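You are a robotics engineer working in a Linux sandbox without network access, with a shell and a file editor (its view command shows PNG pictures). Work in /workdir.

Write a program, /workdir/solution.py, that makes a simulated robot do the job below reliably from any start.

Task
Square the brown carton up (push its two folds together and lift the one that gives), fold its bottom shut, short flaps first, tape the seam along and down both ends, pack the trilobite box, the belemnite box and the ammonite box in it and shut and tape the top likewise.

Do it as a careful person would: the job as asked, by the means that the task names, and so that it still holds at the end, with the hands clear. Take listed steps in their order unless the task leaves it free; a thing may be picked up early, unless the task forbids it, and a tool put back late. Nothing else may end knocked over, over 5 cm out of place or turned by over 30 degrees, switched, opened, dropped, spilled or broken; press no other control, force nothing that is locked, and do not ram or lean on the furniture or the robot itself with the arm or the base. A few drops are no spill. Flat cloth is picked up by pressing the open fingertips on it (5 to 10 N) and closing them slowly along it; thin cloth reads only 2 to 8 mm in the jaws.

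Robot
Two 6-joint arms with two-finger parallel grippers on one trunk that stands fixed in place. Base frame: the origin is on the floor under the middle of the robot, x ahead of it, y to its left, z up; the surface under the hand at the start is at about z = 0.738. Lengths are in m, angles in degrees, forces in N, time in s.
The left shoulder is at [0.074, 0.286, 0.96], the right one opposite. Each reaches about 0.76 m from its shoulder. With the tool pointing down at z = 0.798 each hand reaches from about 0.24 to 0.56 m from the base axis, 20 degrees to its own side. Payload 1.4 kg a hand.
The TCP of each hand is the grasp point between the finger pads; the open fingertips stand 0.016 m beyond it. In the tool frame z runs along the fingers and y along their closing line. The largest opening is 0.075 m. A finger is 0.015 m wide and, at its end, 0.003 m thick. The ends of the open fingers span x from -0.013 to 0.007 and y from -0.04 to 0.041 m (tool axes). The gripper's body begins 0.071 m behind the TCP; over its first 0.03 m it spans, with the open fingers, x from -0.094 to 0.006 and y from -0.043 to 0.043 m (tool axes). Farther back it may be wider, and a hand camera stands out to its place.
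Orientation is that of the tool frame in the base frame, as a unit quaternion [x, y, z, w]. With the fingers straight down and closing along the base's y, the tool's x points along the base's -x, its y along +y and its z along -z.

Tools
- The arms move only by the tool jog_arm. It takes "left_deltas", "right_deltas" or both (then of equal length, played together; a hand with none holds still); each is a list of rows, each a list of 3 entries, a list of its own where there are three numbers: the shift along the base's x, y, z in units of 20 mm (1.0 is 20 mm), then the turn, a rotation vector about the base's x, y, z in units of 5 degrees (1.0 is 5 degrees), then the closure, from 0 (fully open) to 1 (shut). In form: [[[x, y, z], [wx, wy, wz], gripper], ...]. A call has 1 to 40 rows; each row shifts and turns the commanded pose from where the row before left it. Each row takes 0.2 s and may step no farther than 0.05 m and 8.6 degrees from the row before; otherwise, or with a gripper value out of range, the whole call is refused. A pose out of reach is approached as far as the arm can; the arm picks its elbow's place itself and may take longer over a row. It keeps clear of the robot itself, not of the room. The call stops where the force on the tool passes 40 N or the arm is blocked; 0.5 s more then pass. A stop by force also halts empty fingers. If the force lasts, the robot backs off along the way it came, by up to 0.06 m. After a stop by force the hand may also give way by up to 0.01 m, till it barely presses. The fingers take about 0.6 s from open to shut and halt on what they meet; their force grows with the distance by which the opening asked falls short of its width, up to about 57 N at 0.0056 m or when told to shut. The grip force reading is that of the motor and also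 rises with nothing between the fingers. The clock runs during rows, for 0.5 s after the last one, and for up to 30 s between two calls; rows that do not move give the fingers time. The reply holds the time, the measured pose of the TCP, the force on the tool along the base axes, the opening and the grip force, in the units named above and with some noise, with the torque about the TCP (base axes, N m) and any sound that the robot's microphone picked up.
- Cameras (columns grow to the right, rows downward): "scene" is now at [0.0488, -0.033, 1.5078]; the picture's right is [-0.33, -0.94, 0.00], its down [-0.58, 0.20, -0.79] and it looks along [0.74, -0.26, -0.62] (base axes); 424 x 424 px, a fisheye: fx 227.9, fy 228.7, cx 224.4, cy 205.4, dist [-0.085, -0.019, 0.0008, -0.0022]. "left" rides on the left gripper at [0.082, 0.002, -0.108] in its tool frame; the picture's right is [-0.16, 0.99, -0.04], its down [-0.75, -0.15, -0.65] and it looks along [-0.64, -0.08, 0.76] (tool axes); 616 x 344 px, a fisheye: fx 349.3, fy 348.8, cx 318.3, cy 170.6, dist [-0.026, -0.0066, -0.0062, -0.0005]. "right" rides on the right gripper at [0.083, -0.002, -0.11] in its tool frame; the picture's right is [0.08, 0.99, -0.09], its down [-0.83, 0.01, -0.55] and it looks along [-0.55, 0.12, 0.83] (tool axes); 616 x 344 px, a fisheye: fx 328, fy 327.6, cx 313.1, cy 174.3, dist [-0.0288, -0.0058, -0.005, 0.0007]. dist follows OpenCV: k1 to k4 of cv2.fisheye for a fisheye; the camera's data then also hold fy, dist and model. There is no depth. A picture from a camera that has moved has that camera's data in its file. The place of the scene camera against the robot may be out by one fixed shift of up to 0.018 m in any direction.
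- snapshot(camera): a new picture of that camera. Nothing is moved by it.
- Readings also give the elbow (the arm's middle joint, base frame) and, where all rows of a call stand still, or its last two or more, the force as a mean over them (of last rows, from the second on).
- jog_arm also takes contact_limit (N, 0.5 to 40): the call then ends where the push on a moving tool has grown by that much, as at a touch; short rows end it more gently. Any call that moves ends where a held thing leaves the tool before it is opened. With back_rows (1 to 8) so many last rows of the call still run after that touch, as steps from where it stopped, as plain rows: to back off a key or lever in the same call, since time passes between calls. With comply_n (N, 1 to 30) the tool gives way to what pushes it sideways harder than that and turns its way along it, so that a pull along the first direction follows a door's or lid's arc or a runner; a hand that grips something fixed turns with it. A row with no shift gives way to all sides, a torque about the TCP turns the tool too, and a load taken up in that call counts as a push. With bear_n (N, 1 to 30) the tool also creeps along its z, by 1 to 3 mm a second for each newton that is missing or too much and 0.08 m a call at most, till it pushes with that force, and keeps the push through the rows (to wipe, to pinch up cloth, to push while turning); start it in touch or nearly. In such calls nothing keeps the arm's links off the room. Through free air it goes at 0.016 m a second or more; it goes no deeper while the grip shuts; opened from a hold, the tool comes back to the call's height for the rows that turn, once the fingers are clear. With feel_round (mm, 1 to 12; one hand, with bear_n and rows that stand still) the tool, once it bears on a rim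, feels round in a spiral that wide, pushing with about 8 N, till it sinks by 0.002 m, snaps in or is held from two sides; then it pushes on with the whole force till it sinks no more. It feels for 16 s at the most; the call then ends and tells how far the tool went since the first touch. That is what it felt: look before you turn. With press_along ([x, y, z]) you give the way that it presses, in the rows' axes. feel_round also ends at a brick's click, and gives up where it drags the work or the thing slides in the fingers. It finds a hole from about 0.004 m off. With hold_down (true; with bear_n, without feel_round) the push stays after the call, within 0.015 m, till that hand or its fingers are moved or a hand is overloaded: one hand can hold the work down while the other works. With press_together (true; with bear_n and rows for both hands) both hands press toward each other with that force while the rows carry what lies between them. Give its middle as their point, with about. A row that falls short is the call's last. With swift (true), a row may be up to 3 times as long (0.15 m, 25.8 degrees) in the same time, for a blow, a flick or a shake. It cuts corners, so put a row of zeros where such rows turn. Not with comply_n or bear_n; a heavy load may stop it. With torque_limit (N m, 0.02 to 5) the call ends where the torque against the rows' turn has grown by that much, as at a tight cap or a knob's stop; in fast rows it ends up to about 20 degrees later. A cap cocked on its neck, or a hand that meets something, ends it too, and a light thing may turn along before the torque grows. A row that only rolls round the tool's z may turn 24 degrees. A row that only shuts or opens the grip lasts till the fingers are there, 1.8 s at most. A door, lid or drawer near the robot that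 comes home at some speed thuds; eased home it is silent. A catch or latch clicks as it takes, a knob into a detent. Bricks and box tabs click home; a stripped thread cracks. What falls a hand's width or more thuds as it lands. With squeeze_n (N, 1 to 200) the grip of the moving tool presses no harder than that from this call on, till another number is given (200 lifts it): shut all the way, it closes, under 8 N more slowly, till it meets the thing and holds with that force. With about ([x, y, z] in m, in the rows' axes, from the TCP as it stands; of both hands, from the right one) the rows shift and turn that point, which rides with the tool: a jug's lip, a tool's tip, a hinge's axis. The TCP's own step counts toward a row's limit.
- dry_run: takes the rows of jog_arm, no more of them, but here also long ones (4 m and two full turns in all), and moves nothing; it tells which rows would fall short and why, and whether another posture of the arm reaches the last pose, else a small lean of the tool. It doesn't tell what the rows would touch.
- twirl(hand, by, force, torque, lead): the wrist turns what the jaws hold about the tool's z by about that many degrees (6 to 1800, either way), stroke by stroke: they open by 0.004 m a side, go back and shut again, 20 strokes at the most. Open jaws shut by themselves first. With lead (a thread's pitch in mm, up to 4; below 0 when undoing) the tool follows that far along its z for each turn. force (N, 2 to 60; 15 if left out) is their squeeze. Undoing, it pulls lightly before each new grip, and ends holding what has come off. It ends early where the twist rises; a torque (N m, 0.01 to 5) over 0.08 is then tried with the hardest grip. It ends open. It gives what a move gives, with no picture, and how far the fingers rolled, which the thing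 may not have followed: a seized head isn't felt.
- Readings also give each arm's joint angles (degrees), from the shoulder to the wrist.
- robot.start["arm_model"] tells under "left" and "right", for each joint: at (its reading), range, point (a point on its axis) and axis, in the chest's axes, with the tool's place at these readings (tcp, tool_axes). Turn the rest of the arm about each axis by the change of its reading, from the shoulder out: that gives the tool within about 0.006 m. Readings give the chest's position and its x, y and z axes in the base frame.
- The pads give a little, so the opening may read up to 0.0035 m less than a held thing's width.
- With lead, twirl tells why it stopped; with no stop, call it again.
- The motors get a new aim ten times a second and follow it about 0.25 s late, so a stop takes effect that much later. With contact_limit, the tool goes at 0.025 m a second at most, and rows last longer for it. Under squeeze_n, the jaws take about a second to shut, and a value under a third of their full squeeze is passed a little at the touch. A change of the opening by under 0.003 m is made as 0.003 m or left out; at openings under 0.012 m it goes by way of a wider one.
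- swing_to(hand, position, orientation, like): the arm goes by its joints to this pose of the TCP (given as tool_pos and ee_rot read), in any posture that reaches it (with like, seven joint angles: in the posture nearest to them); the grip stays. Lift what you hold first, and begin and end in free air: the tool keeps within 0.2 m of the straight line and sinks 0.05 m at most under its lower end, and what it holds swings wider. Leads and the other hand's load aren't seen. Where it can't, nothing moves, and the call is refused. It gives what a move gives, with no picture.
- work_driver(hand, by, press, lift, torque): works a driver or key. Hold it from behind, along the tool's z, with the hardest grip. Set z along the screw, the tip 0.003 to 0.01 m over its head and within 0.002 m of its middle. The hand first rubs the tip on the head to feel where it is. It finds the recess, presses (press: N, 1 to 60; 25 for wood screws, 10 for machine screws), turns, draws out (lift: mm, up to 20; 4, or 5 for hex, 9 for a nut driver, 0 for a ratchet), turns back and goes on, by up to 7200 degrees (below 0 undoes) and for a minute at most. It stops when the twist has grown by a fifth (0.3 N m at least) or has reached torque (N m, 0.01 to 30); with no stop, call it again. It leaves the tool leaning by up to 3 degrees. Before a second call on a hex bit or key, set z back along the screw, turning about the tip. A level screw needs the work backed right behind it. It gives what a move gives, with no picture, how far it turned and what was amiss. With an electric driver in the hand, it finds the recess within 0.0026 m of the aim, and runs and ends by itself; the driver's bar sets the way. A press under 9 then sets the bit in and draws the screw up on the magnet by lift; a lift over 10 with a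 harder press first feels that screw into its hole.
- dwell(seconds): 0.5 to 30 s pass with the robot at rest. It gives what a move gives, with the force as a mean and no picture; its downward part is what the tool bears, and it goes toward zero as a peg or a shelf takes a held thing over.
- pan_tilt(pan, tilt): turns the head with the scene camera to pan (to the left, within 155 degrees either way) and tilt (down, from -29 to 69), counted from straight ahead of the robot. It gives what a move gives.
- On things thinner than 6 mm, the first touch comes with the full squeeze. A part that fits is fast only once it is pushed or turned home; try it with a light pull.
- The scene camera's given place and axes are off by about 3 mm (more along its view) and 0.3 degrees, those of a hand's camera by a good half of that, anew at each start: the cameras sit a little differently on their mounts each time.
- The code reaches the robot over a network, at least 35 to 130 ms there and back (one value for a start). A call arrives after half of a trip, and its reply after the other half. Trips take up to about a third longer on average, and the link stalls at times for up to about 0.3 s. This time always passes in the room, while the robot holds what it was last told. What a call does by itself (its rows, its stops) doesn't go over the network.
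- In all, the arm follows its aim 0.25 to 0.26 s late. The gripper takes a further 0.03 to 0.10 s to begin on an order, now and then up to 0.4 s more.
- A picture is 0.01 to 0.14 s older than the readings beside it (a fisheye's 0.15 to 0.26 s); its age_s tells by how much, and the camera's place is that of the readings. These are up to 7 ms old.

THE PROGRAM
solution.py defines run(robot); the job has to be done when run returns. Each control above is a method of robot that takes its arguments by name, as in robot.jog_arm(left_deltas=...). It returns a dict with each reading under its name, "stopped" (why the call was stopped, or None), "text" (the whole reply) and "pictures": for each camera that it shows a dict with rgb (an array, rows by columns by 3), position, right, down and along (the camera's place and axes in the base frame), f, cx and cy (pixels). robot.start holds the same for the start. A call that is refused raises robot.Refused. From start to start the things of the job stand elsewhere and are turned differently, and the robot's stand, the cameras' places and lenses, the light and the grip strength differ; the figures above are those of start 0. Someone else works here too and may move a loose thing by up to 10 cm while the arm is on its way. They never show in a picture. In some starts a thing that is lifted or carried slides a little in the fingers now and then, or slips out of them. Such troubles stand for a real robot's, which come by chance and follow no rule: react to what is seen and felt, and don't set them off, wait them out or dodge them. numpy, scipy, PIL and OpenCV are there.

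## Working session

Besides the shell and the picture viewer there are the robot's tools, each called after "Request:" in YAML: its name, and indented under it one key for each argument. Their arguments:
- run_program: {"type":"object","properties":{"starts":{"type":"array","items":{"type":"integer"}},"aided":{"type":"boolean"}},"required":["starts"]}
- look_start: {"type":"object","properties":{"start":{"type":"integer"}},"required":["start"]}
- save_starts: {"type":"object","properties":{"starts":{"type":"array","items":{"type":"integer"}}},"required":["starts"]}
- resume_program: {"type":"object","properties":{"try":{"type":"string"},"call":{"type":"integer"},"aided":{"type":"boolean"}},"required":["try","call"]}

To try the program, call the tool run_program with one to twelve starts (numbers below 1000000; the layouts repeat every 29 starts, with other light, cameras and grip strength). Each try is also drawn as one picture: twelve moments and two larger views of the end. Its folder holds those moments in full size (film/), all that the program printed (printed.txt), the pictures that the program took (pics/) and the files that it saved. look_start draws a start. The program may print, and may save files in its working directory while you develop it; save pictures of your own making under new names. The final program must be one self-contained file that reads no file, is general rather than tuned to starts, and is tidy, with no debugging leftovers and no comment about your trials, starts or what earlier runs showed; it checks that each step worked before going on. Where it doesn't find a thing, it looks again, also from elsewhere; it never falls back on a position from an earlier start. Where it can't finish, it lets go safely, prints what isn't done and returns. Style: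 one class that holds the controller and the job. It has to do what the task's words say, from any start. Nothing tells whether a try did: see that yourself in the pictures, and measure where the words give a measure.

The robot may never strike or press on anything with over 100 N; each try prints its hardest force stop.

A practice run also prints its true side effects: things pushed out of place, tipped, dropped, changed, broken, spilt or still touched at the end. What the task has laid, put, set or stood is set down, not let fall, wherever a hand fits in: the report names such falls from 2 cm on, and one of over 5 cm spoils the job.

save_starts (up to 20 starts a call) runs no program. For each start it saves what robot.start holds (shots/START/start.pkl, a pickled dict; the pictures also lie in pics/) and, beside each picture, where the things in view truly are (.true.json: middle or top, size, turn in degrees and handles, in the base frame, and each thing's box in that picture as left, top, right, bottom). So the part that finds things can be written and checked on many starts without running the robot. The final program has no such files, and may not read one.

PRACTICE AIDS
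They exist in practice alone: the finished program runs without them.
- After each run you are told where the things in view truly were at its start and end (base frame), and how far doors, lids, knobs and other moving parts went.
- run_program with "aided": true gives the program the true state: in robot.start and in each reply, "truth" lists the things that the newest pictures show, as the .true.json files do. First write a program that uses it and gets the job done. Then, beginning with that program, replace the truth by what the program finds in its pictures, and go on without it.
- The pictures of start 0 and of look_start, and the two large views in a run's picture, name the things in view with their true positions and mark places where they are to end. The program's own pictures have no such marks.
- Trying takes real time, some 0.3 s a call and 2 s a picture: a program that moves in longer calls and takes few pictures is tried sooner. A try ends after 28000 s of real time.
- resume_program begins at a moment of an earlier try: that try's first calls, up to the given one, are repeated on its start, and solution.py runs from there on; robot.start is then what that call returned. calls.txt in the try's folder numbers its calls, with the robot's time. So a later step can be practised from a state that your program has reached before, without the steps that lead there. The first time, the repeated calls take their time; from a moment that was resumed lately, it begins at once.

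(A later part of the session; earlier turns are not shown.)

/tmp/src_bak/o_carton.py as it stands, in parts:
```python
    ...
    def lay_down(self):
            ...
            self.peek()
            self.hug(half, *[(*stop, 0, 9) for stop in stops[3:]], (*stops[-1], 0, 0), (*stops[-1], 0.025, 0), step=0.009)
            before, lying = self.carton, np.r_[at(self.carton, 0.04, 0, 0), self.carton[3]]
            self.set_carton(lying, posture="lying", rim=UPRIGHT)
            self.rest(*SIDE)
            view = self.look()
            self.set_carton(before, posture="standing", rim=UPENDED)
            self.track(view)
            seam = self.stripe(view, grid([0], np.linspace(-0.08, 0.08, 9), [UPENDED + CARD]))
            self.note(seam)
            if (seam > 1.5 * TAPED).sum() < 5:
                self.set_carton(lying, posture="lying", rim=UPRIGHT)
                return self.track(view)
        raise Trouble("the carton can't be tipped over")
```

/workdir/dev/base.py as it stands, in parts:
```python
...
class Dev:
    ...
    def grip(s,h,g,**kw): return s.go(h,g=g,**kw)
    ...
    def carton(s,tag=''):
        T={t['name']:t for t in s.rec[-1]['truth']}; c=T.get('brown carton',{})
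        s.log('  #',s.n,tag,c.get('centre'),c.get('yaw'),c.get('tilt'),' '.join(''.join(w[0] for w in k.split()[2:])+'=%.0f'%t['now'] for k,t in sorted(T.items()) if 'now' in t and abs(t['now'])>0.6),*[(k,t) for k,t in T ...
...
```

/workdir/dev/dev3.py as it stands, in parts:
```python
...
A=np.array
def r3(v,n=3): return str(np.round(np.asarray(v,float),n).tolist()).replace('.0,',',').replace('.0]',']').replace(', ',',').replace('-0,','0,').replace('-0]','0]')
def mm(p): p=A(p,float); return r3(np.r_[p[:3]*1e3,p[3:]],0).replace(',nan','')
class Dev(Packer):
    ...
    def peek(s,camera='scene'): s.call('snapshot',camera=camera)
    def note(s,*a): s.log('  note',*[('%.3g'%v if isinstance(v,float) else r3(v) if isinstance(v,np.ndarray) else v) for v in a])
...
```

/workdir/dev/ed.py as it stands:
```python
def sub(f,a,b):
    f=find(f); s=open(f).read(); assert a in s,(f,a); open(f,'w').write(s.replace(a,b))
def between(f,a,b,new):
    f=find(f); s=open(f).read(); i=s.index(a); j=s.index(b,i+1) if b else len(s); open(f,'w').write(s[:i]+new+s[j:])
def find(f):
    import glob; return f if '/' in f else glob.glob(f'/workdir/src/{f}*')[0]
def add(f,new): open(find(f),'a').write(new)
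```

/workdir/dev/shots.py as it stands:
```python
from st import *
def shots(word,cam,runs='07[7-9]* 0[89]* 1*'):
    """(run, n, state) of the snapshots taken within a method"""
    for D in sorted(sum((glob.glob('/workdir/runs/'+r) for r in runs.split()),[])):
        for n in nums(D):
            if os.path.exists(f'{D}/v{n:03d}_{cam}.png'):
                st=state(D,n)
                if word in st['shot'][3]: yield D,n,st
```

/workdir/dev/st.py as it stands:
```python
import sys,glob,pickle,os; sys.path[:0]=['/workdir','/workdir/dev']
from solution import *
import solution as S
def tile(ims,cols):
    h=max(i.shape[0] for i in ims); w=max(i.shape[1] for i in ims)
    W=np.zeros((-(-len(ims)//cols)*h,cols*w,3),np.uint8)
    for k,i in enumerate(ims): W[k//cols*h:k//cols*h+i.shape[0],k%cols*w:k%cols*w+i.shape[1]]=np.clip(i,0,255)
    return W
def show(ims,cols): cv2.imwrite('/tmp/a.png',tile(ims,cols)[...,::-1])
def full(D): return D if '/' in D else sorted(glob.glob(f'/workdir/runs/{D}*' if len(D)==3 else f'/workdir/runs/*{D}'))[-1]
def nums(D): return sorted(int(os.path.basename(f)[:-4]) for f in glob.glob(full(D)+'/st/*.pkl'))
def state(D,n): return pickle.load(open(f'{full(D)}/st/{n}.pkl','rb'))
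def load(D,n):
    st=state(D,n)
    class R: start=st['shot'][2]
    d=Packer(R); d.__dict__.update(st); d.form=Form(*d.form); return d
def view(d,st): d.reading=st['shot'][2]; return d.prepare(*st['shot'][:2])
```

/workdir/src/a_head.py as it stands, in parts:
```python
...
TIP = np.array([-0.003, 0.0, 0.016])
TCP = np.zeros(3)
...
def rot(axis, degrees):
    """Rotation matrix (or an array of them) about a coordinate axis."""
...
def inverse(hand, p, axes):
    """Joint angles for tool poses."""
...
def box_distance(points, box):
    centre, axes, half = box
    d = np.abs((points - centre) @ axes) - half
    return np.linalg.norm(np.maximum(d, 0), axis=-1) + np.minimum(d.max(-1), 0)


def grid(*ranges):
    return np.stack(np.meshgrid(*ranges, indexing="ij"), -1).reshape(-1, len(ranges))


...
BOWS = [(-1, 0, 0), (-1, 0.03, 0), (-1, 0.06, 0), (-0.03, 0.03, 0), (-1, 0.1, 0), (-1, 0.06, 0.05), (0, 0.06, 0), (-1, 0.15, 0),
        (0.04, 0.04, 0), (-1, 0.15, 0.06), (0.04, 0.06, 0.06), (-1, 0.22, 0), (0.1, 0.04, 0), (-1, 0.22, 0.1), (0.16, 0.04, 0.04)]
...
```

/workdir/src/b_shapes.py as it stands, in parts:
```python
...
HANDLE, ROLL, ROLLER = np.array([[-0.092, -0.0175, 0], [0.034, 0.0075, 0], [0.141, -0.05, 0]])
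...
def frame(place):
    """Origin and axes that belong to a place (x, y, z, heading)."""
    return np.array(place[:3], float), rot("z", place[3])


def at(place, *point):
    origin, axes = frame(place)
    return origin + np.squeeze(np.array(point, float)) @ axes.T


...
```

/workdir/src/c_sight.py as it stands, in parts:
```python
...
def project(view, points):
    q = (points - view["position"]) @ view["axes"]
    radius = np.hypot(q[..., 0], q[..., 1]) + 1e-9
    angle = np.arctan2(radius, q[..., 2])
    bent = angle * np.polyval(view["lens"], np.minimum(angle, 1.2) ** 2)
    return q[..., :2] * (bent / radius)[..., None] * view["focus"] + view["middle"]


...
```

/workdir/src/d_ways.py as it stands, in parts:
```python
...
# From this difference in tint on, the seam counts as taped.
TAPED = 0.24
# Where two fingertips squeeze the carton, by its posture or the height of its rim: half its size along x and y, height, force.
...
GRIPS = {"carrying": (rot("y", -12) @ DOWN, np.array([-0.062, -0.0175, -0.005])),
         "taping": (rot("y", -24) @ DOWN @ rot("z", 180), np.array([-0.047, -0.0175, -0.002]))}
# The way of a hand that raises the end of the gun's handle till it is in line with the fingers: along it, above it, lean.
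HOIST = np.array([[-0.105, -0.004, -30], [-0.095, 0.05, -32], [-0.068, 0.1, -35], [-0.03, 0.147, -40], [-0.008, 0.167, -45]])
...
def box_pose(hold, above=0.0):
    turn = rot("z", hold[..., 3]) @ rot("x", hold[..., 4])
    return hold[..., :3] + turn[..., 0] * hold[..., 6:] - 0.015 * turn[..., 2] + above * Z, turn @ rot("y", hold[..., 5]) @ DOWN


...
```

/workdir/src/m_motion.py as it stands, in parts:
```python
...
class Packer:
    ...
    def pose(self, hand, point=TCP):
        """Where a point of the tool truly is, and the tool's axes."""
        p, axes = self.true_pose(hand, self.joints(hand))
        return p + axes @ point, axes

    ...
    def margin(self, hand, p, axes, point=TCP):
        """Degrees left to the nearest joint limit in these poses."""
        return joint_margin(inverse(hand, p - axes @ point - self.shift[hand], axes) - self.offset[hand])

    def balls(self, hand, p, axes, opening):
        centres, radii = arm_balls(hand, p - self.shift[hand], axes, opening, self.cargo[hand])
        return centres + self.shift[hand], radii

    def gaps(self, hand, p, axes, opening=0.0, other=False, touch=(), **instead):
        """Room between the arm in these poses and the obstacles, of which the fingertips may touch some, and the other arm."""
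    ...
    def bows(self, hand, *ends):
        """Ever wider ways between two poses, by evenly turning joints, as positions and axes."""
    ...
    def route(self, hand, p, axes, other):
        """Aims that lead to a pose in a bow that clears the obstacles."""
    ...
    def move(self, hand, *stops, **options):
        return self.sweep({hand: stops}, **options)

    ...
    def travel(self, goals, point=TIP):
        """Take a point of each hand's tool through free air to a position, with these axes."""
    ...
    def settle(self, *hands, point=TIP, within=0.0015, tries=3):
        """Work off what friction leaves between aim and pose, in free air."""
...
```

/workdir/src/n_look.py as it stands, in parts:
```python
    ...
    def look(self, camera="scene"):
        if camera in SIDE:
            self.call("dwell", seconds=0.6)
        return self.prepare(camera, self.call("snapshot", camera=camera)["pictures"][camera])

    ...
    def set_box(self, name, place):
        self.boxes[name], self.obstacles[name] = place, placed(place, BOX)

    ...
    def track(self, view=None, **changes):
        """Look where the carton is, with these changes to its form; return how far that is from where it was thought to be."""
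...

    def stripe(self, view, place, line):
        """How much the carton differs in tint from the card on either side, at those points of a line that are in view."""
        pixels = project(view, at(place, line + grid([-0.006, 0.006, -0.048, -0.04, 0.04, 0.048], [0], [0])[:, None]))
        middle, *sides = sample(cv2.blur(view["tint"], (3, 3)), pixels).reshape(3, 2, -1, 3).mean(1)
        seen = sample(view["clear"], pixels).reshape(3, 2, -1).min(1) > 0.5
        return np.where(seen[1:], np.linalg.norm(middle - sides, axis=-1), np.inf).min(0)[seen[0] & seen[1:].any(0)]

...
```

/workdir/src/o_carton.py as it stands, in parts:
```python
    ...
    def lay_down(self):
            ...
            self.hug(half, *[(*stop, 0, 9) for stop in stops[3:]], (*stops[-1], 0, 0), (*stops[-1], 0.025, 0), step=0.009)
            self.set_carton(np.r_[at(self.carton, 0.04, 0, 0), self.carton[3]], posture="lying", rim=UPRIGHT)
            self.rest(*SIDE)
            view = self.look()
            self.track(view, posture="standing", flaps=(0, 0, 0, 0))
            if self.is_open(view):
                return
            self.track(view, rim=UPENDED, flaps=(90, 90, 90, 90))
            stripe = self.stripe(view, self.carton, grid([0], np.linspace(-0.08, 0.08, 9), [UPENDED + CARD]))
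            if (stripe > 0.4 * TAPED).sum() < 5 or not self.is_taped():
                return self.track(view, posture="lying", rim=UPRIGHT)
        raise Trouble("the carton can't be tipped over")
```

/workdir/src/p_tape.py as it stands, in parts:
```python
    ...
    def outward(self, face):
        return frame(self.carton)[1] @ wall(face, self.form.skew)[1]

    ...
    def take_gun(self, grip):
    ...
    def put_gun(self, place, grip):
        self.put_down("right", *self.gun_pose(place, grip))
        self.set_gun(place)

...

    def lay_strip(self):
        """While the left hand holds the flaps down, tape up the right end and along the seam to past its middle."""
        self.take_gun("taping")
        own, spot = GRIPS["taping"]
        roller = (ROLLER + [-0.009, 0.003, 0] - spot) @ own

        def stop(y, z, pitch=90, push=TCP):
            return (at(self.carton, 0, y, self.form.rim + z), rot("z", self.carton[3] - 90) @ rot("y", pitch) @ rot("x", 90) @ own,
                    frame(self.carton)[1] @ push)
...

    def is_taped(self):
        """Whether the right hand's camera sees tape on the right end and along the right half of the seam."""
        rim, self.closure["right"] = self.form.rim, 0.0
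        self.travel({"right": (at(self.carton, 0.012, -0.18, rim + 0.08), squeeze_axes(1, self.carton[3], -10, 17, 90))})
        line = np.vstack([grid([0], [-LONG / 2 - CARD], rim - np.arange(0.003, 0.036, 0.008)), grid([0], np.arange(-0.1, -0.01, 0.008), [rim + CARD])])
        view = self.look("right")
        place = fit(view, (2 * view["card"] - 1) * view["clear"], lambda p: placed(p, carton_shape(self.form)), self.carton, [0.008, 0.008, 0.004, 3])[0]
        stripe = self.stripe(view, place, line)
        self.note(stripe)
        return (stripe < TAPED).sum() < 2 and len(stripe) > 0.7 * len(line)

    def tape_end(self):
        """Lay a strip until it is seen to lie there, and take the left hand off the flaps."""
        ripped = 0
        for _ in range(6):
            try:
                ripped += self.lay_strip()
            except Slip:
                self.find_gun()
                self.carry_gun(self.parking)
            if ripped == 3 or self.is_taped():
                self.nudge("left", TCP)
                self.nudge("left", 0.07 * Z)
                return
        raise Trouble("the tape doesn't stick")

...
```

View /tmp/a.png

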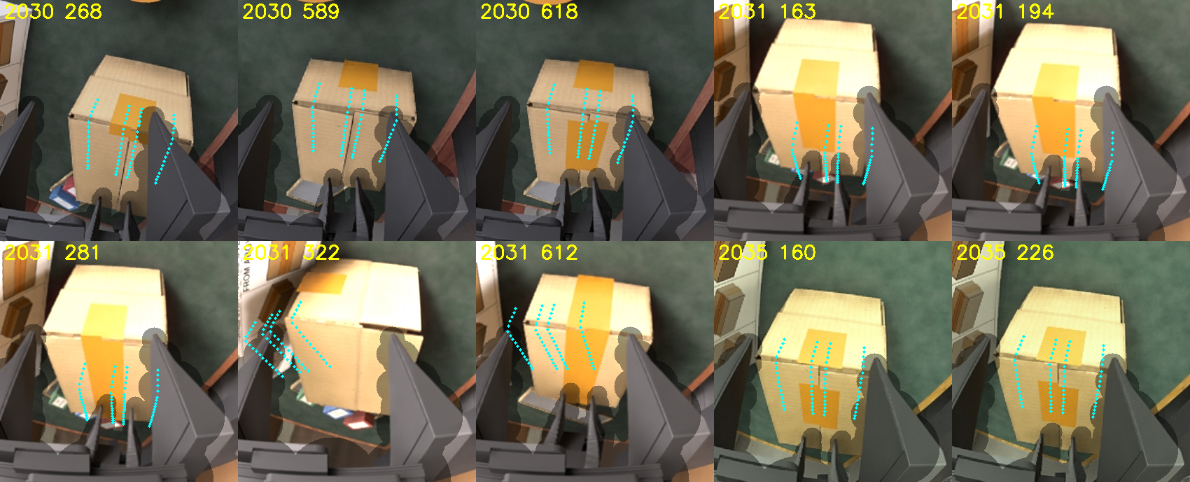

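```bash
cd /workdir && cat > /tmp/e.py <<'E'
from ed import *
sub('n_','def stripe(self, view, place, line):','def stripe(self, view, line):')
sub('n_','project(view, at(place, line + grid([-0.006','project(view, at(self.carton, line + grid([-0.006')
sub('o_','self.stripe(view, self.carton, grid','self.stripe(view, grid')
sub('d_','TAPED = 0.24','TAPED = 0.2')
between('p_','        view = self.look("right")\n        place = fit','    def tape_end','''        view = self.look("right")
        stripes = [self.stripe(view, line + aside * X) for aside in (0, -0.008, 0.008)]
        self.note(max(stripes, key=lambda stripe: (stripe > TAPED).sum()))
        return any((stripe < TAPED).sum() < 2 and len(stripe) > 0.7 * len(line) for stripe in stripes)

''')
between('p_','    def lay_strip','    def is_taped','''    def roller_pose(self, x, y, z, pitch=90, push=TCP):
        """The roller's place by the carton's rim, the right hand's axes and its push."""
        return (at(self.carton, x, y, self.form.rim + z), rot("z", self.carton[3] - 90) @ rot("y", pitch) @ rot("x", 90) @ GRIPS["taping"][0],
                frame(self.carton)[1] @ push)

    def roll(self, *stops, step=0.008):
        """Lead the gun's roller through these stops; True if tape is heard coming off the roll."""
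        self.move("right", *[self.roller_pose(*stop) for stop in stops], point=NOSE, step=step, turn=3)
        return "rip" in str(self.reading.get("heard"))

    def roller_place(self):
        """Where the roller is in the carton's frame. The carton may have given way to it."""
        self.track()
        return (self.pose("right", NOSE)[0] - at(self.carton, 0, 0, self.form.rim)) @ frame(self.carton)[1]

    def tape_wall(self):
        """Roll tape up the right end; return how far aside the roller has to be aimed, and where the top begins."""
        for aside in (0, -0.014, 0.014, -0.028):
            self.roll((aside, -0.13, -0.052), step=0.015)
            self.settle("right", point=NOSE, within=0.003)
            ripped = self.roll(*[(aside, -0.116, -0.052, 90, 6.5 * Y)] * 2, step=0.006)
            x = aside + np.clip(0.7 * self.miss("right", NOSE) @ self.outward("near"), -0.008, 0.008)
            self.track()
            if self.roll((x, -0.116, -0.028, 90, 6.5 * Y), step=0.006) or ripped:
                edge = np.clip(self.roller_place()[1] + 0.019, -0.105, -0.085)
                self.roll((x, -0.116, -0.004, 90, 6.5 * Y), step=0.004)
                return aside, edge
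        return None

    def tape_top(self, aside, edge):
        """Roll tape from the right end to past the middle of the seam, and pull the gun back so that it cuts."""
        self.roll((aside, -0.118, 0.005), (aside, -0.118, 0.03), step=0.012)
        for edge in edge + np.array([0, 0.012, 0.024]):
            self.track()
            self.roll((aside, edge, 0.03, 85), step=0.012)
            self.settle("right", point=NOSE, within=0.003)
            self.roll((aside, edge, 0.016, 85, -7 * Z), step=0.005)
            miss = self.miss("right", NOSE) @ frame(self.carton)[1]
            if miss[2] > -0.018:
                break
            self.roll((aside, -0.125, 0.03, 85))
        x = aside - np.clip(0.7 * miss[0], -0.008, 0.008)
        ripped = self.roll((x, edge + 0.01, 0.016, 85, Y - 7 * Z), (x, 0.012, 0.016, 85, Y - 7 * Z), step=0.01)
        self.roll((x, 0.012, 0.016, 85), (x, 0.012, 0.03, 85), (x, -0.04, 0.13, 85), step=0.02)
        return ripped

    def lay_strip(self):
        """While the left hand holds the flaps down, tape up the right end and along the seam; True if both were heard."""
        self.take_gun("taping")
        self.travel({"right": self.roller_pose(0, -0.17, 0)[:2]}, NOSE)
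        self.track()
        found = self.tape_wall()
        ripped = bool(found) and self.tape_top(*found)
        if not found:
            self.roll((0, -0.17, 0), step=0.015)
        self.peek("right")
        self.put_gun(self.parking, "taping")
        return ripped

''')
sub('d_','''# The way of a hand that raises''','''# The gun's roller in the tool's frame; the gun sags a little in the taping grip.
NOSE = (ROLLER + [-0.009, 0.003, -0.005] - GRIPS["taping"][1]) @ GRIPS["taping"][0]
# The way of a hand that raises''')
E
dev/py /tmp/e.py; dev/re; sed -i 's/0.4 \* TAPED/0.5 * TAPED/' src/o_carton.py; W=200 dev/lr 093_start2050 240 420 'settle|SWING' | cut -c1-190 | head -120
```

```text
240 t503 travel<take_box l [501,151,825] e[-6,-2,-4] w75 
243 t506 take_box l [493,151,788] e[-10,0,-3] w66 
246 t508 take_box l [499,154,763] e[-5,3,0] w66 
249 t511 jaws<pick_up l [503,151,763] e[0,0,-1] w50 NEAR {'l:trilobite': -48}
250 t513 take_box l [500,153,809] e[-3,2,-5] w50 tri=[500,151,805,149,0]
251 t517 travel<put_down l [444,1,794] e[-6,1,-1] w50 tri=[445,1,792,-160,0]
252 t518 put_down l [446,-1,757] e[-4,-1,1] w50 tri=[448,0,754,-160,0]
253 t519 let_go<put_down l [446,-1,755] e[-4,-1,-1] w50 tri=[448,0,752,-160,0]
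254 t520 jaws<let_go l [447,-1,755] e[-3,-1,-1] w66 
255 t522 put_down l [453,-4,845] e[3,-4,-1] w66 
! plan_box (0.65 right [450,0,771,20,0,-5,0] None) 
256 t526 travel<rest l [278,453,990] e[-3,-2,0] w66 
257 t531 travel<take_box r [432,-2,821] e[-3,4,0] w75 
260 t533 take_box r [429,-2,783] e[-5,3,0] w66 
263 t536 take_box r [434,-6,758] e[1,0,2] w66 
266 t539 jaws<pick_up r [433,-6,753] e[-1,-1,-3] w50 NEAR {'r:trilobite': -44} tri=[448,1,752,-160,0]
267 t540 take_box r [436,-4,801] e[2,2,-5] w50 tri=[450,2,800,-160,0]
268 t545 travel<stow r [441,-239,951] e[-2,0,-5] w50 tri=[455,-230,949,-155,20]
 # 269 scene tri=[456,-230,950,-155,20]
 seen [449,-198] 25 moved 3 q0.86 err[0,4]0
270 t546 stow r [440,-236,944] e[-1,2,-1] w50 tri=[454,-229,942,-155,20]
271 t548 stow r [445,-265,810] e[-1,0,0] w50 tri=[461,-257,808,-155,20]
272 t550 stow r [445,-264,772] e[-1,2,2] F[1,-1,-3] w50 tri=[461,-255,771,-154,19]
273 t551 let_go<stow r [445,-264,773] e[-1,1,2] w50 
274 t552 jaws<let_go r [445,-264,773] e[-1,1,2] w57 tri=[463,-258,759,-153,0]
275 t555 stow r [445,-233,944] e[4,5,-1] w57 
== 9 packing the belemnite box call 277
! plan_box (0.569 left [597,192,779,-57,0,-29,0] [430,0,771,0,0,-29,0]) 
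! plan_box (0.569 left [597,192,779,-57,0,-29,0] [430,0,771,0,0,-29,0]) 
! plan_box (0.569 left [597,192,779,-57,0,-29,0] [430,0,771,0,0,-29,0]) 
278 t559 travel<rest r [282,-455,992] e[1,0,2] w57 
279 t563 travel<take_box l [583,203,827] e[-5,-3,-2] w75 
282 t565 take_box l [573,202,789] e[-9,-1,-2] w66 
285 t568 take_box l [577,203,765] e[-4,0,1] w66 
288 t571 jaws<pick_up l [581,202,762] e[0,-1,-2] w50 NEAR {'l:belemnite': -52}
289 t572 take_box l [579,201,808] e[-3,-2,-6] w50 bel=[591,186,807,-57,0]
290 t577 travel<put_down l [409,1,791] e[-5,1,-5] w50 bel=[427,1,786,-1,1]
 STOP row 5 (left hand): the held thing left the tool; the commanded pose is now the measured one 
294 t582 let_go<put_down l [431,-9,782] e[1,2,0] bel=[445,-32,752,7,0]
295 t584 jaws<let_go l [430,-10,782] e[1,1,1] w75 bel=[445,-29,752,6,0]
296 t588 travel<rest l [250,493,993] e[-1,2,3] w75 | r [250,-492,991] e[-1,-1,1] w57 C=[450,-202,858,-155,90]
! plan_box (0.477 right [447,-27,771,6,0,-53,0] [450,0,771,20,0,-53,0]) 
298 t590 travel<rest l [279,454,991] e[-2,-1,1] w75 
299 t595 travel<take_box r [423,-30,813] e[-8,-1,-7] w75 C=[449,-202,781,-155,90]
302 t597 take_box r [424,-33,777] e[-7,-2,-6] w66 
305 t600 take_box r [433,-33,756] e[1,-2,0] w66 
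307 t603 jaws<pick_up r [431,-32,756] e[0,-1,0] w50 NEAR {'r:belemnite': -61} bel=[445,-31,752,6,0]
308 t604 take_box r [434,-29,809] e[3,2,3] w50 bel=[449,-28,805,6,1]
309 t606 travel<put_down r [436,-6,797] e[1,-1,1] w50 bel=[448,1,794,22,0]
310 t607 put_down r [435,-7,756] e[0,-2,0] w50 bel=[447,-1,752,22,0]
311 t608 let_go<put_down r [435,-7,756] e[0,-1,0] w50 bel=[447,0,752,22,0]
312 t609 jaws<let_go r [434,-7,755] e[-1,-1,-1] w66 
313 t610 put_down r [443,0,856] e[9,6,11] w66 
! plan_box (0.65 right [450,0,771,20,0,-5,0] None) 
314 t612 travel<rest l [279,453,991] e[-2,-2,1] w75 
315 t615 travel<take_box r [438,-4,824] e[3,1,3] w75 
318 t617 take_box r [427,-10,783] e[-6,-3,0] w66 
321 t620 take_box r [432,-6,759] e[-1,0,3] w66 
324 t623 jaws<pick_up r [433,-5,757] e[0,2,1] w50 NEAR {'r:belemnite': -44}
325 t625 take_box r [431,-7,801] e[-1,0,-4] w50 bel=[444,-2,797,22,0]
326 t630 travel<stow r [413,-180,956] e[-1,-1,1] w50 bel=[424,-171,953,25,20]
 # 327 scene bel=[424,-171,952,25,20]
 seen [449,-199] 25 moved 1 q0.81 err[0,3]-0
328 t632 stow r [413,-180,946] e[-1,-1,1] w50 bel=[423,-171,942,25,21]
329 t634 stow r [391,-157,811] e[-4,0,0] w50 bel=[405,-150,806,25,21]
331 t636 stow r [393,-157,774] e[-2,0,4] F[0,1,-3] w50 bel=[407,-150,771,25,20]
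332 t637 let_go<stow r [393,-158,775] e[-2,-1,5] w50 bel=[407,-151,770,25,20]
333 t638 jaws<let_go r [392,-159,774] e[-3,-1,4] w57 bel=[405,-147,759,23,0]
334 t641 stow r [414,-182,942] e[0,-3,-3] w57 
== 10 packing the ammonite box call 336
! plan_box (0.609 left [416,121,779,-57,0,-29,0] [330,80,771,280,0,-29,0]) 
! plan_box (0.609 left [416,121,779,-57,0,-29,0] [330,80,771,280,0,-29,0]) 
! plan_box (0.609 left [416,121,779,-57,0,-29,0] [330,80,771,280,0,-29,0]) 
337 t646 travel<rest r [279,-455,992] e[-2,0,2] w57 
338 t649 travel<take_box l [403,136,826] e[-5,1,-3] w75 
341 t652 take_box l [398,129,786] e[-8,4,-5] w66 
343 t654 take_box l [402,127,762] e[-4,1,-2] w66 
346 t657 jaws<pick_up l [405,124,764] e[0,-2,0] w50 NEAR {'l:ammonite': -52} amm=[413,117,760,-57,0] boa=[504,149,739,108,0]
347 t658 take_box l [406,124,812] e[1,-2,-1] w50 amm=[414,116,808,-57,0]
348 t660 travel<put_down l [324,98,794] e[-3,3,-2] w50 amm=[327,90,788,-79,1]
349 t662 put_down l [324,95,757] e[-3,0,1] w50 amm=[328,88,752,-80,0]
350 t662 let_go<put_down l [325,96,757] e[-2,0,1] w50 
351 t663 jaws<let_go l [320,101,751] e[-7,5,-5] w66 
352 t665 put_down l [336,91,850] e[8,-5,5] w66 
! plan_box (0.65 right [330,80,771,460,0,-5,0] None) 
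353 t669 travel<rest l [281,456,989] e[0,2,-1] w66 
354 t674 travel<take_box r [328,66,822] e[-4,2,1] w75 
357 t677 take_box r [326,71,783] e[-5,-3,0] w66 amm=[270,121,752,-78,0]
359 t679 take_box r [330,71,758] e[0,-3,2] w66 
362 t684 jaws<pick_up r [331,70,755] e[0,-3,-1] NEAR {'r:ammonite': -44}
363 t685 jaws<pick_up r [331,70,755] e[0,-3,-1] w66 
364 t686 pick_up<take_box r [335,75,835] e[5,1,0] w66 
! plan_box (0.65 right [328,90,771,460,0,-5,0] None) 
365 t688 travel<rest l [280,455,990] e[-2,0,0] w66 
366 t689 travel<take_box r [332,72,822] e[1,-2,1] w75 
369 t696 travel<rest l [249,492,989] e[-2,1,-1] w66 | r [247,-491,989] e[-4,0,-1] w75 C=[450,-202,858,-155,90]
! plan_box (0.514 right [259,130,771,102,0,-5,0] None) 
371 t697 travel<rest l [280,455,990] e[-1,0,0] w66 
372 t702 travel<take_box r [260,116,821] e[-3,2,0] w75 heard:thud C=[430,-140,781,-149,90] tri=[413,-122,765,-148,79]
375 t705 take_box r [257,112,782] e[-6,-2,-1] w66 
377 t707 take_box r [262,113,758] e[-1,-1,2] w66 
380 t710 jaws<pick_up r [264,114,754] e[1,0,-2] w50 NEAR {'r:ammonite': -44}
381 t711 take_box r [265,112,800] e[2,-1,-6] w50 amm=[259,125,798,-78,1]
382 t715 travel<stow r [427,-213,946] e[0,-4,-2] w50 C=[448,-178,781,-152,90] tri=[431,-160,765,-151,79] amm=[438,-205,947,-155,1]
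 seen [448,-176] 28 moved 23 q0.79 err[0,2]-0
384 t717 travel<stow r [424,-188,948] e[-3,0,0] w50 amm=[435,-181,950,-152,1]
 seen [448,-176] 28 moved 0 q0.79 err[0,2]-0
386 t718 stow r [424,-187,939] e[-3,1,1] w50 amm=[435,-181,941,-152,0]
388 t721 stow r [415,-193,809] e[-6,-2,6] w50 amm=[428,-185,810,-152,1]
391 t724 stow r [417,-194,803] e[-4,-3,40] F[3,1,-22] w51 tri=[431,-160,764,-151,79] amm=[430,-186,807,-152,4]
392 t727 stow r [426,-191,930] e[-1,-4,-7] w50 tri=[431,-160,765,-151,79] amm=[437,-184,933,-152,4]
393 t728 travel<stow r [425,-191,940] e[-2,-3,-7] w50 amm=[436,-184,943,-152,4]
 # 394 scene amm=[436,-184,944,-152,4]
 seen [448,-176] 28 moved 0 q0.78 err[0,2]-0
395 t729 stow r [421,-179,934] e[-2,1,-4] w50 amm=[432,-172,936,-152,4]
397 t732 stow r [412,-187,807] e[-5,-3,4] w50 tri=[431,-160,765,-151,80] amm=[424,-177,810,-152,4]
400 t736 stow r [413,-183,803] e[-4,1,40] F[3,0,-22] w50 tri=[430,-158,765,-151,86] amm=[425,-174,808,-152,5]
401 t738 stow r [424,-181,932] e[0,0,-5] w50 tri=[432,-160,765,-151,79] amm=[435,-174,936,-152,4]
402 t739 travel<stow r [426,-188,947] e[-1,0,-1] w50 amm=[436,-180,951,-152,4]
 # 403 scene amm=[436,-180,952,-152,4]
```

```bash
cd /workdir && cat src/q_pack.py
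```

```text
    # ------------------------------------------------------------------ the boxes

    def hold_ease(self, hand, holds, above=0.07, **instead):
        """The ease of these holds on a box and of lifting it so far."""
        ease = np.minimum(self.ease(hand, *box_pose(holds), touch=("table", "board", *self.boxes), opening=0.056, **instead),
                          self.margin(hand, *box_pose(holds, above), TIP) / 15)
        return np.minimum(ease, 0.3 + ease / 4) - np.abs(holds[..., 4]) / 70

    def slot(self, name):
        """The hold with which a box is set down in the carton."""
        along, tilt = SLOTS[name]
        return np.r_[at(self.carton, -0.015, along, 2 * CARD + BOX_HEIGHT + abs(tilt) / 3000), self.carton[3], tilt, HOLDS[STRAIGHT][0, 5:]]

    def free_places(self, name):
        """Places between the arms where a box can stand, on the felt or within the board's rim."""
        places = grid(np.arange(0.23, 0.55, 0.02), np.arange(-0.14, 0.17, 0.02), [self.table], range(0, 180, 20))
        outline, (middle, axes, half) = CORNERS[1::2] * [0.04, 0.025, 0.01], self.obstacles["board"][0]
        within = (half - np.abs((at_all(places, outline) - middle) @ axes))[..., :2].min((1, 2)) > 0.018
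        outline = np.vstack([outline, border(0.04, 0.025, 0.01, 3)])
        things, felt = self.room(places, outline, name, "board")
        free = (things > 0.02) & (within | (felt > 0.015) & (self.room(places, outline, name)[0] > 0.018))
        return (places + np.outer(BOX_HEIGHT + BOARD_HEIGHT * within, [0, 0, 1, 0]))[free]

    def plan_box(self, name):
        """The hand and its hold for a box; and a hold on the table, if the right hand can't take it as it has to go in."""
        holds, rest = HOLDS + np.r_[self.boxes[name], 0, 0, 0], {name: []}
        takes = {hand: self.hold_ease(hand, holds, **rest) for hand in SIDE}
        straight = takes["right"] - 9 * ~STRAIGHT
        options = [(straight.max() + 0.1, "right", holds[straight.argmax()], None)]
        if straight.max() > 0.12:
            return options[0]
        places = self.free_places(name)[:, None] @ np.eye(4, 7)
        onward = self.hold_ease("right", places + HOLDS[STRAIGHT], **rest).max(1)
        fair = np.nonzero(onward > onward.max() - 0.3)[0]
        places, onward = (values[fair[::len(fair) // 250 + 1]] for values in (places, onward))
        for hand in SIDE:
            picks = np.repeat(np.argsort(-takes[hand])[:8], 2)
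            puts = places + HOLDS[picks] * [0, 0, 0, 0, 0, 1, 1] + np.arange(len(picks))[:, None] % 2 * [0, 0, 0, 180, 0, 0, 0]
            ease = np.broadcast_arrays(takes[hand][picks], self.hold_ease(hand, puts, **rest), onward[:, None])
            ease = np.min(ease, 0) + sum(ease) / 20 - np.linalg.norm((places - holds[0])[..., :2], axis=-1) / 4
            where, pick = np.unravel_index(ease.argmax(), ease.shape)
            options.append((ease.max(), hand, holds[picks[pick]], puts[where, pick]))
        return max(options, key=lambda option: option[0])

    def find_box(self, name):
        """Look for a box from the head, with the arms out of the way."""
        for out in (45, 80):
            self.rest(*SIDE, out=out)
            view = self.look()
            found = self.spot_boxes(view, np.array([0.45, -0.1, self.table + BOX_HEIGHT]), 0.55, 0.0015)
            for other in set(found) & set(self.boxes):
                lid = found[other][0]
                if box_distance(lid[:3] - 0.03 * Z, self.obstacles["board"][0]) < 0:
                    lid[:3] = ground(view, project(view, lid[:3]), lid[2] + BOARD_HEIGHT)
                self.set_box(other, lid)
            if name in found:
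                return
        raise Trouble(f"the {name} box isn't to be seen")

    def take_box(self, name, hand, hold):
        """Look at a box from close by and pick it up; False if that didn't work."""
        self.closure[hand] = 0.0
        self.travel({hand: box_pose(hold, 0.065)})
        seen = self.spot_boxes(self.look(hand), hold[:3], 0.08, 0.0007).get(name)
        if seen is None:
            self.find_box(name)
            return False
        place = np.r_[seen[0][:3], hold[3] + wrap(seen[0][3] - hold[3], 180)]
        self.set_box(name, place)
        if apart(place - hold[:4]) > 0.02:
            return False
        hold, self.closure[hand] = np.r_[place, hold[4:]], 1 - 0.066 / OPENING
        self.move(hand, box_pose(hold, 0.027))
        self.settle(hand, within=0.002, tries=2)
        self.move(hand, box_pose(hold), step=0.01)
        balls = np.c_[at(place, grid([-0.024, 0.024], [-0.009, 0.009], [-0.018])), [0.018] * 4]
        return self.pick_up(hand, name, (0.04, 0.058), BOX_WEIGHT, balls[:, :3].mean(0), balls, 25) and self.nudge(hand, 0.05 * Z, step=0.015)

    def stow(self, name):
        """Set the box in the right hand down in the carton; the near flap passes between the hand and its camera."""
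        for aside in (0, 0, 0.008, -0.008, 0):
            axes = frame(self.carton)[1]
            inward = axes @ [0.007, -0.5 * SLOTS[name][0], 0]
            p, own = box_pose(self.slot(name))
            self.travel({"right": (p + inward + 0.185 * Z, own)})
            if self.track() > 0.015:
                continue
            p, own = box_pose(self.slot(name))
            way = [(p + aside * axes[:, 1] + share * inward + height * Z, own) for share, height in ((1, 0.175), (0.5, 0.11), (0, 0.04))]
            self.move("right", way[0])
            self.settle("right", within=0.003, tries=2)
            self.move("right", *way[1:], step=0.02)
            if self.miss("right")[2] < 0.012:
                self.settle("right", within=0.003, tries=2)
                self.nudge("right", -0.04 * Z, -Z, step=0.008)
            if self.miss("right")[2] < 0.012:
                self.let_go("right", self.width("right") + 0.007)
                self.move("right", (way[2][0] - 0.04 * Z - 0.025 * own[:, 2], own), *way[1::-1], step=0.02)
                self.peek("right")
                return
            self.move("right", *way[::-1], step=0.02)
        raise Trouble(f"the {name} box doesn't go into the carton")

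    def pack(self, name):
        """Set a box down in the carton, by way of the table if need be."""
        self.shove(self.spot, 0.035)
        for aside in (0.05, 0.09):
            if self.plan_box(name)[0] < 0:
                self.shove(self.spot - [aside / 3, aside, 0, 0])
        for _ in range(9):
            _, hand, hold, relay = self.plan_box(name)
            self.rest(MATE[hand])
            try:
                if not self.take_box(name, hand, hold):
                    continue
                if relay is None:
                    self.stow(name)
                    del self.boxes[name]
                    return
                self.put_down(hand, *box_pose(relay), TIP)
                self.set_box(name, relay[:4])
            except Slip:
                self.find_box(name)
        raise Trouble(f"the {name} box can't be packed")

    def peek(self, camera="scene"):
        pass

    def note(self, *what):
        pass

    # ------------------------------------------------------------------ the job

    def steps(self):
        return [("finding the things", self.survey),
                ("choosing a spot", lambda: setattr(self, "spot", self.choose_spot())),
                ("squaring the carton up", self.square_up),
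                ("turning its bottom up", self.stand_up),
                ("folding the bottom", self.fold_flaps),
                ("taping the bottom", self.tape),
                ("tipping the carton over", self.lay_down),
                ("standing it upright", self.stand_up),
                *[(f"packing the {name} box", lambda name=name: self.pack(name)) for name in SPECIMENS],
                ("folding the top", self.fold_flaps),
                ("taping the top", self.tape),
                ("putting the tape gun back", lambda: self.carry_gun(self.gun_home))]

    def withdraw(self):
        """Put back what is held, let go of the carton and take the hands away."""
        for hand in SIDE:
            with suppress(Trouble, self.robot.Refused):
                self.nudge(hand, TCP)
                if hand in self.taken:
                    self.put_down(hand, *self.taken[hand][2])
                else:
                    self.jaws(hand, max(self.width(hand), 0.03))
                    self.nudge(hand, 0.02 * Z - 0.04 * self.aim[hand][1][:, 2])
                self.rest(hand)

    def work(self):
        steps = self.steps()
        try:
            while steps:
                steps[0][1]()
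                del steps[0]
        except (Trouble, self.robot.Refused) as trouble:
            print(f"Stopped: {trouble}. Not done: {', '.join(name for name, _ in steps)}.")
        self.withdraw()


def run(robot):
    Packer(robot).work()
```

```bash
cd /workdir && cat > dev/t_x.py <<'E'
from shots import *
D=full('start2050'); print([n for n in nums(D) if 360<n<386])
d=load(D,370); d.set_box('ammonite',A([.259,.130,.771,102]))
p,R=box_pose(A([.259,.130,.771,102,0,-5,-.016]),.065); d.closure['right']=0
path=d.route('right',p-R@TIP,R,d.aim['left'])
for a in path:
    g=d.gaps('right',a[0],a[1],.075); c,r=d.balls('right',a[0],a[1],.075); gg=np.min([box_distance(c,b) for b in d.obstacles['carton']],0)-r
    print(mm(a[0]),r3(inverse('right',a[0],a[1]),0),{k:round(float(v)*1e3) for k,v in g.items() if v<.05},gg.argmin(),round(gg.min()*1e3))
print(d.form)
I=[cv2.imread(f'{D}/v{n:03d}_{c}.png')[...,::-1] for n,c in((370,'scene'),(374,'right'),(383,'scene'))]
show(I,3)
E
dev/py dev/t_x.py; grep -n "^ *37[0-2]\|^ *382" runs/093_start2050/calls.txt | cut -c1-150; sed -n '/^HAND_BALLS/,/^$/p;/^def arm_balls/,/^$/p' src/a_head.py; grep -n BOWS src/a_head.py
```

```text
[368, 370, 374, 383, 385]
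[262,-479,1003] [-41,-4,103,67,90,-1] {} 2 207
[278,-471,1001] [-38,-2,101,67,90,-2] {} 2 191
[295,-460,999] [-34,-1,100,67,90,-3] {} 0 173
[312,-448,996] [-30,1,99,66,90,-5] {} 0 154
[329,-433,993] [-26,4,97,66,90,-6] {} 0 134
[347,-415,989] [-21,6,96,66,89,-7] {} 0 112
[365,-394,984] [-16,8,94,66,89,-9] {} 0 91
[382,-369,978] [-11,11,92,65,89,-11] {} 0 72
[397,-340,972] [-6,14,90,65,89,-12] {} 0 60
[410,-308,965] [0,17,88,65,89,-14] {} 2 49
[420,-273,957] [6,20,86,64,89,-16] {} 2 43
[426,-235,948] [11,23,84,64,89,-18] {} 2 43
[428,-196,939] [17,26,81,64,88,-20] {} 2 47
[426,-157,929] [23,29,79,64,88,-22] {} 0 21
[419,-118,918] [29,32,77,63,88,-24] {'carton': 45} 2 15
[408,-81,908] [34,35,75,63,88,-25] {'carton': -1} 1 0
[395,-46,898] [39,37,73,63,88,-27] {} 7 21
[378,-15,888] [44,40,71,63,88,-29] {} 13 55
[361,13,878] [48,42,69,63,88,-30] {} 37 83
[342,37,869] [52,44,68,63,87,-31] {'stand': 46} 37 90
[323,59,861] [56,46,66,63,87,-33] {'stand': 35} 37 101
[303,78,852] [59,48,65,62,87,-34] {'stand': 24} 37 115
[284,95,845] [63,50,63,62,87,-35] {'stand': 15} 37 131
[263,110,837] [66,52,62,62,87,-36] {'stand': 5} 37 149
Form(posture='standing', rim=0.0945, flaps=(0, 0, 0, 0), skew=np.float64(0.0))
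370:370 695.6 s snapshot
371:371 696.9 s jog_arm
372:372 702.3 s jog_arm
382:382 715.3 s jog_arm
HAND_BALLS = np.array([[x, y, -76, 15] for x in (-81, -44, -7) for y in (-31, 0, 31)]
                      + [[-44, 0, z, 31] for z in (-110, -140, -170)]
                      + [[x, 0, -124, 6] for x in (0, 25, 50)] + [[87, y, -120, 18] for y in (-8, 8)]) / 1000
STAND = (np.array([0.0, 0.0, 0.828]), np.eye(3), np.array([0.175, 0.46, 0.028]))
BODY = [STAND, (1.2 * Z, np.eye(3), np.array([0.105, 0.1, 0.36]))] + [
    (shoulder(hand), np.eye(3), np.array([0.052, 0.052, 0.09])) for hand in SIDE]

def arm_balls(hand, p, axes, opening=0.0, cargo=()):
    """Centres and radii of balls that fill the hand and the forearm in these poses; the fingertips come first."""
    q = inverse(hand, p, axes)
    finger = FINGER_BALLS + [0, opening / 2, 0, 0]
    balls = np.vstack([np.stack([finger, finger * [1, -1, 1, 1]], 1).reshape(-1, 4), HAND_BALLS, *cargo])
    plane = rot("z", SIDE[hand] * q[..., 0])
    link = plane @ rot("y", q[..., 1:4].sum(-1) - 90)
    knuckle = p - axes @ HAND
    wrist = knuckle - WRIST * link[..., 0]
    elbow = shoulder(hand) + 0.02 * plane[..., 0] + (plane @ rot("y", q[..., 1]))[..., 2] * UPPER_ARM
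    arm = np.stack([knuckle + 0.06 * link[..., 2]] + [wrist + (elbow - wrist) * k for k in (0, 0.25, 0.5, 0.75, 1)], -2)
    return (np.concatenate([p[..., None, :] + balls[:, :3] @ np.swapaxes(axes, -1, -2), arm], -2),
            np.r_[balls[:, 3], [0.04] * 6])

139:BOWS = [(-1, 0, 0), (-1, 0.03, 0), (-1, 0.06, 0), (-0.03, 0.03, 0), (-1, 0.1, 0), (-1, 0.06, 0.05), (0, 0.06, 0), (-1, 0.15, 0),
```

View /tmp/a.png

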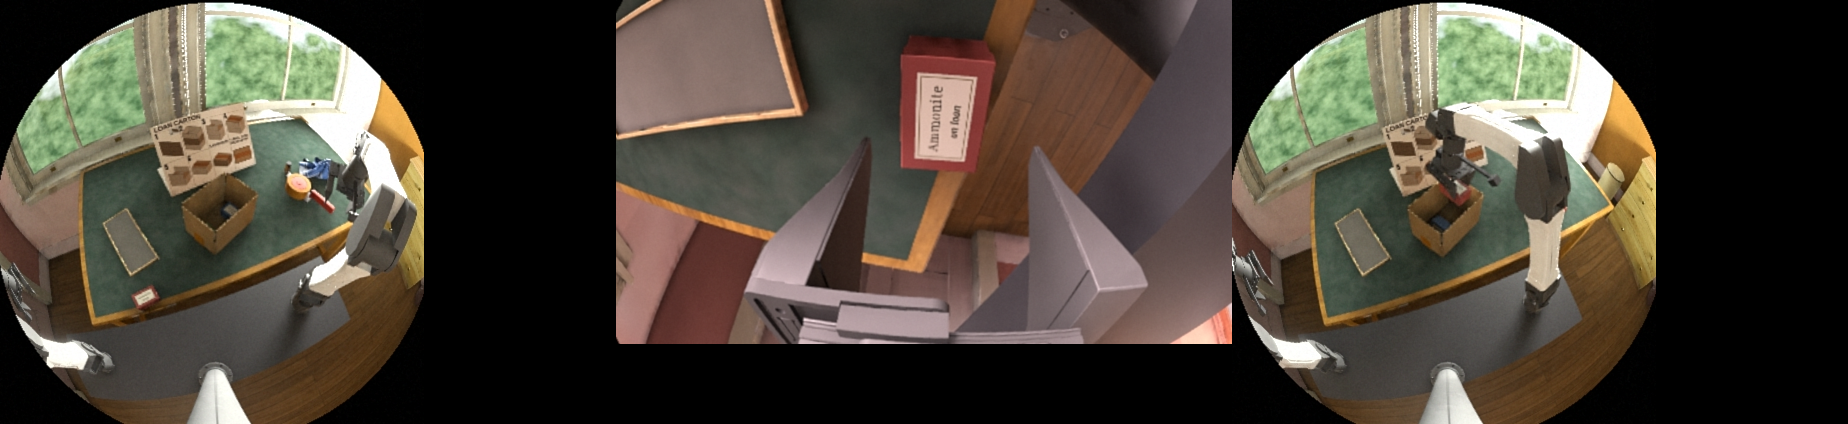

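```bash
cd /workdir && sed -n 139,141p src/a_head.py; cat > dev/t_x.py <<'E'
from shots import *
D=full('start2050')
d=load(D,370); d.set_box('ammonite',A([.259,.130,.771,102]))
p,R=box_pose(A([.259,.130,.771,102,0,-5,-.016]),.065); d.closure['right']=0
for b,(path, turns) in zip(BOWS,d.bows('right', d.aim['right'][:2], (p-R@TIP, R))):
    g=d.gaps('right', path, turns, .075, d.aim['left']); g['J']=d.margin('right', path, turns) / 200
    room=A(list(g.values())); wanted = np.min([room[:, end, None] + np.linalg.norm(path - path[end], axis=1) / 8 for end in (0, -1)], 0)
    df=np.minimum(wanted,.035)-room
    print(b,{k:(round(x.max()*1e3),round(r[x.argmax()]*1e3),int(x.argmax())) for k,x,r in zip(g,df,room) if x.max()>.002})
E
dev/py dev/t_x.py; grep -h "travel.*NEAR" runs/09[13]*/log.txt | sed -E 's/ q\[[^]]*\]//g' | cut -c1-150 | head -20
```

```text
BOWS = [(-1, 0, 0), (-1, 0.03, 0), (-1, 0.06, 0), (-0.03, 0.03, 0), (-1, 0.1, 0), (-1, 0.06, 0.05), (0, 0.06, 0), (-1, 0.15, 0),
        (0.04, 0.04, 0), (-1, 0.15, 0.06), (0.04, 0.06, 0.06), (-1, 0.22, 0), (0.1, 0.04, 0), (-1, 0.22, 0.1), (0.16, 0.04, 0.04)]
# Small turns with their sizes, and a spread of the tool's orientations, from straight down to level.
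(-1, 0, 0) {}
(-1, 0.03, 0) {}
(-1, 0.06, 0) {}
(-0.03, 0.03, 0) {'stand': (25, -3, 29)}
(-1, 0.1, 0) {}
(-1, 0.06, 0.05) {'stand': (4, 5, 27)}
(0, 0.06, 0) {'stand': (27, -1, 29)}
(-1, 0.15, 0) {'stand': (2, 6, 28)}
(0.04, 0.04, 0) {'stand': (26, 4, 27)}
(-1, 0.15, 0.06) {'stand': (8, 4, 27), 'J': (8, 27, 12)}
(0.04, 0.06, 0.06) {'stand': (25, -1, 30), 'J': (8, 27, 12)}
(-1, 0.22, 0) {'stand': (6, 12, 26)}
(0.1, 0.04, 0) {'stand': (34, -1, 28), 'J': (4, 31, 7)}
(-1, 0.22, 0.1) {'stand': (11, 3, 27), 'J': (22, 13, 11)}
(0.16, 0.04, 0.04) {'stand': (32, 3, 29), 'J': (5, 30, 4)}
322 t563 travel<flank l [450,-273,862] e[0,6,-1] w0 | r [307,-421,861] e[-4,2,-2] w0  NEAR {'l:stand': -3}
327 t572 travel<flank l [362,-266,856] e[6,3,-7] w0 | r [498,-408,860] e[1,4,-3] w0  NEAR {'l:stand': -1}
```

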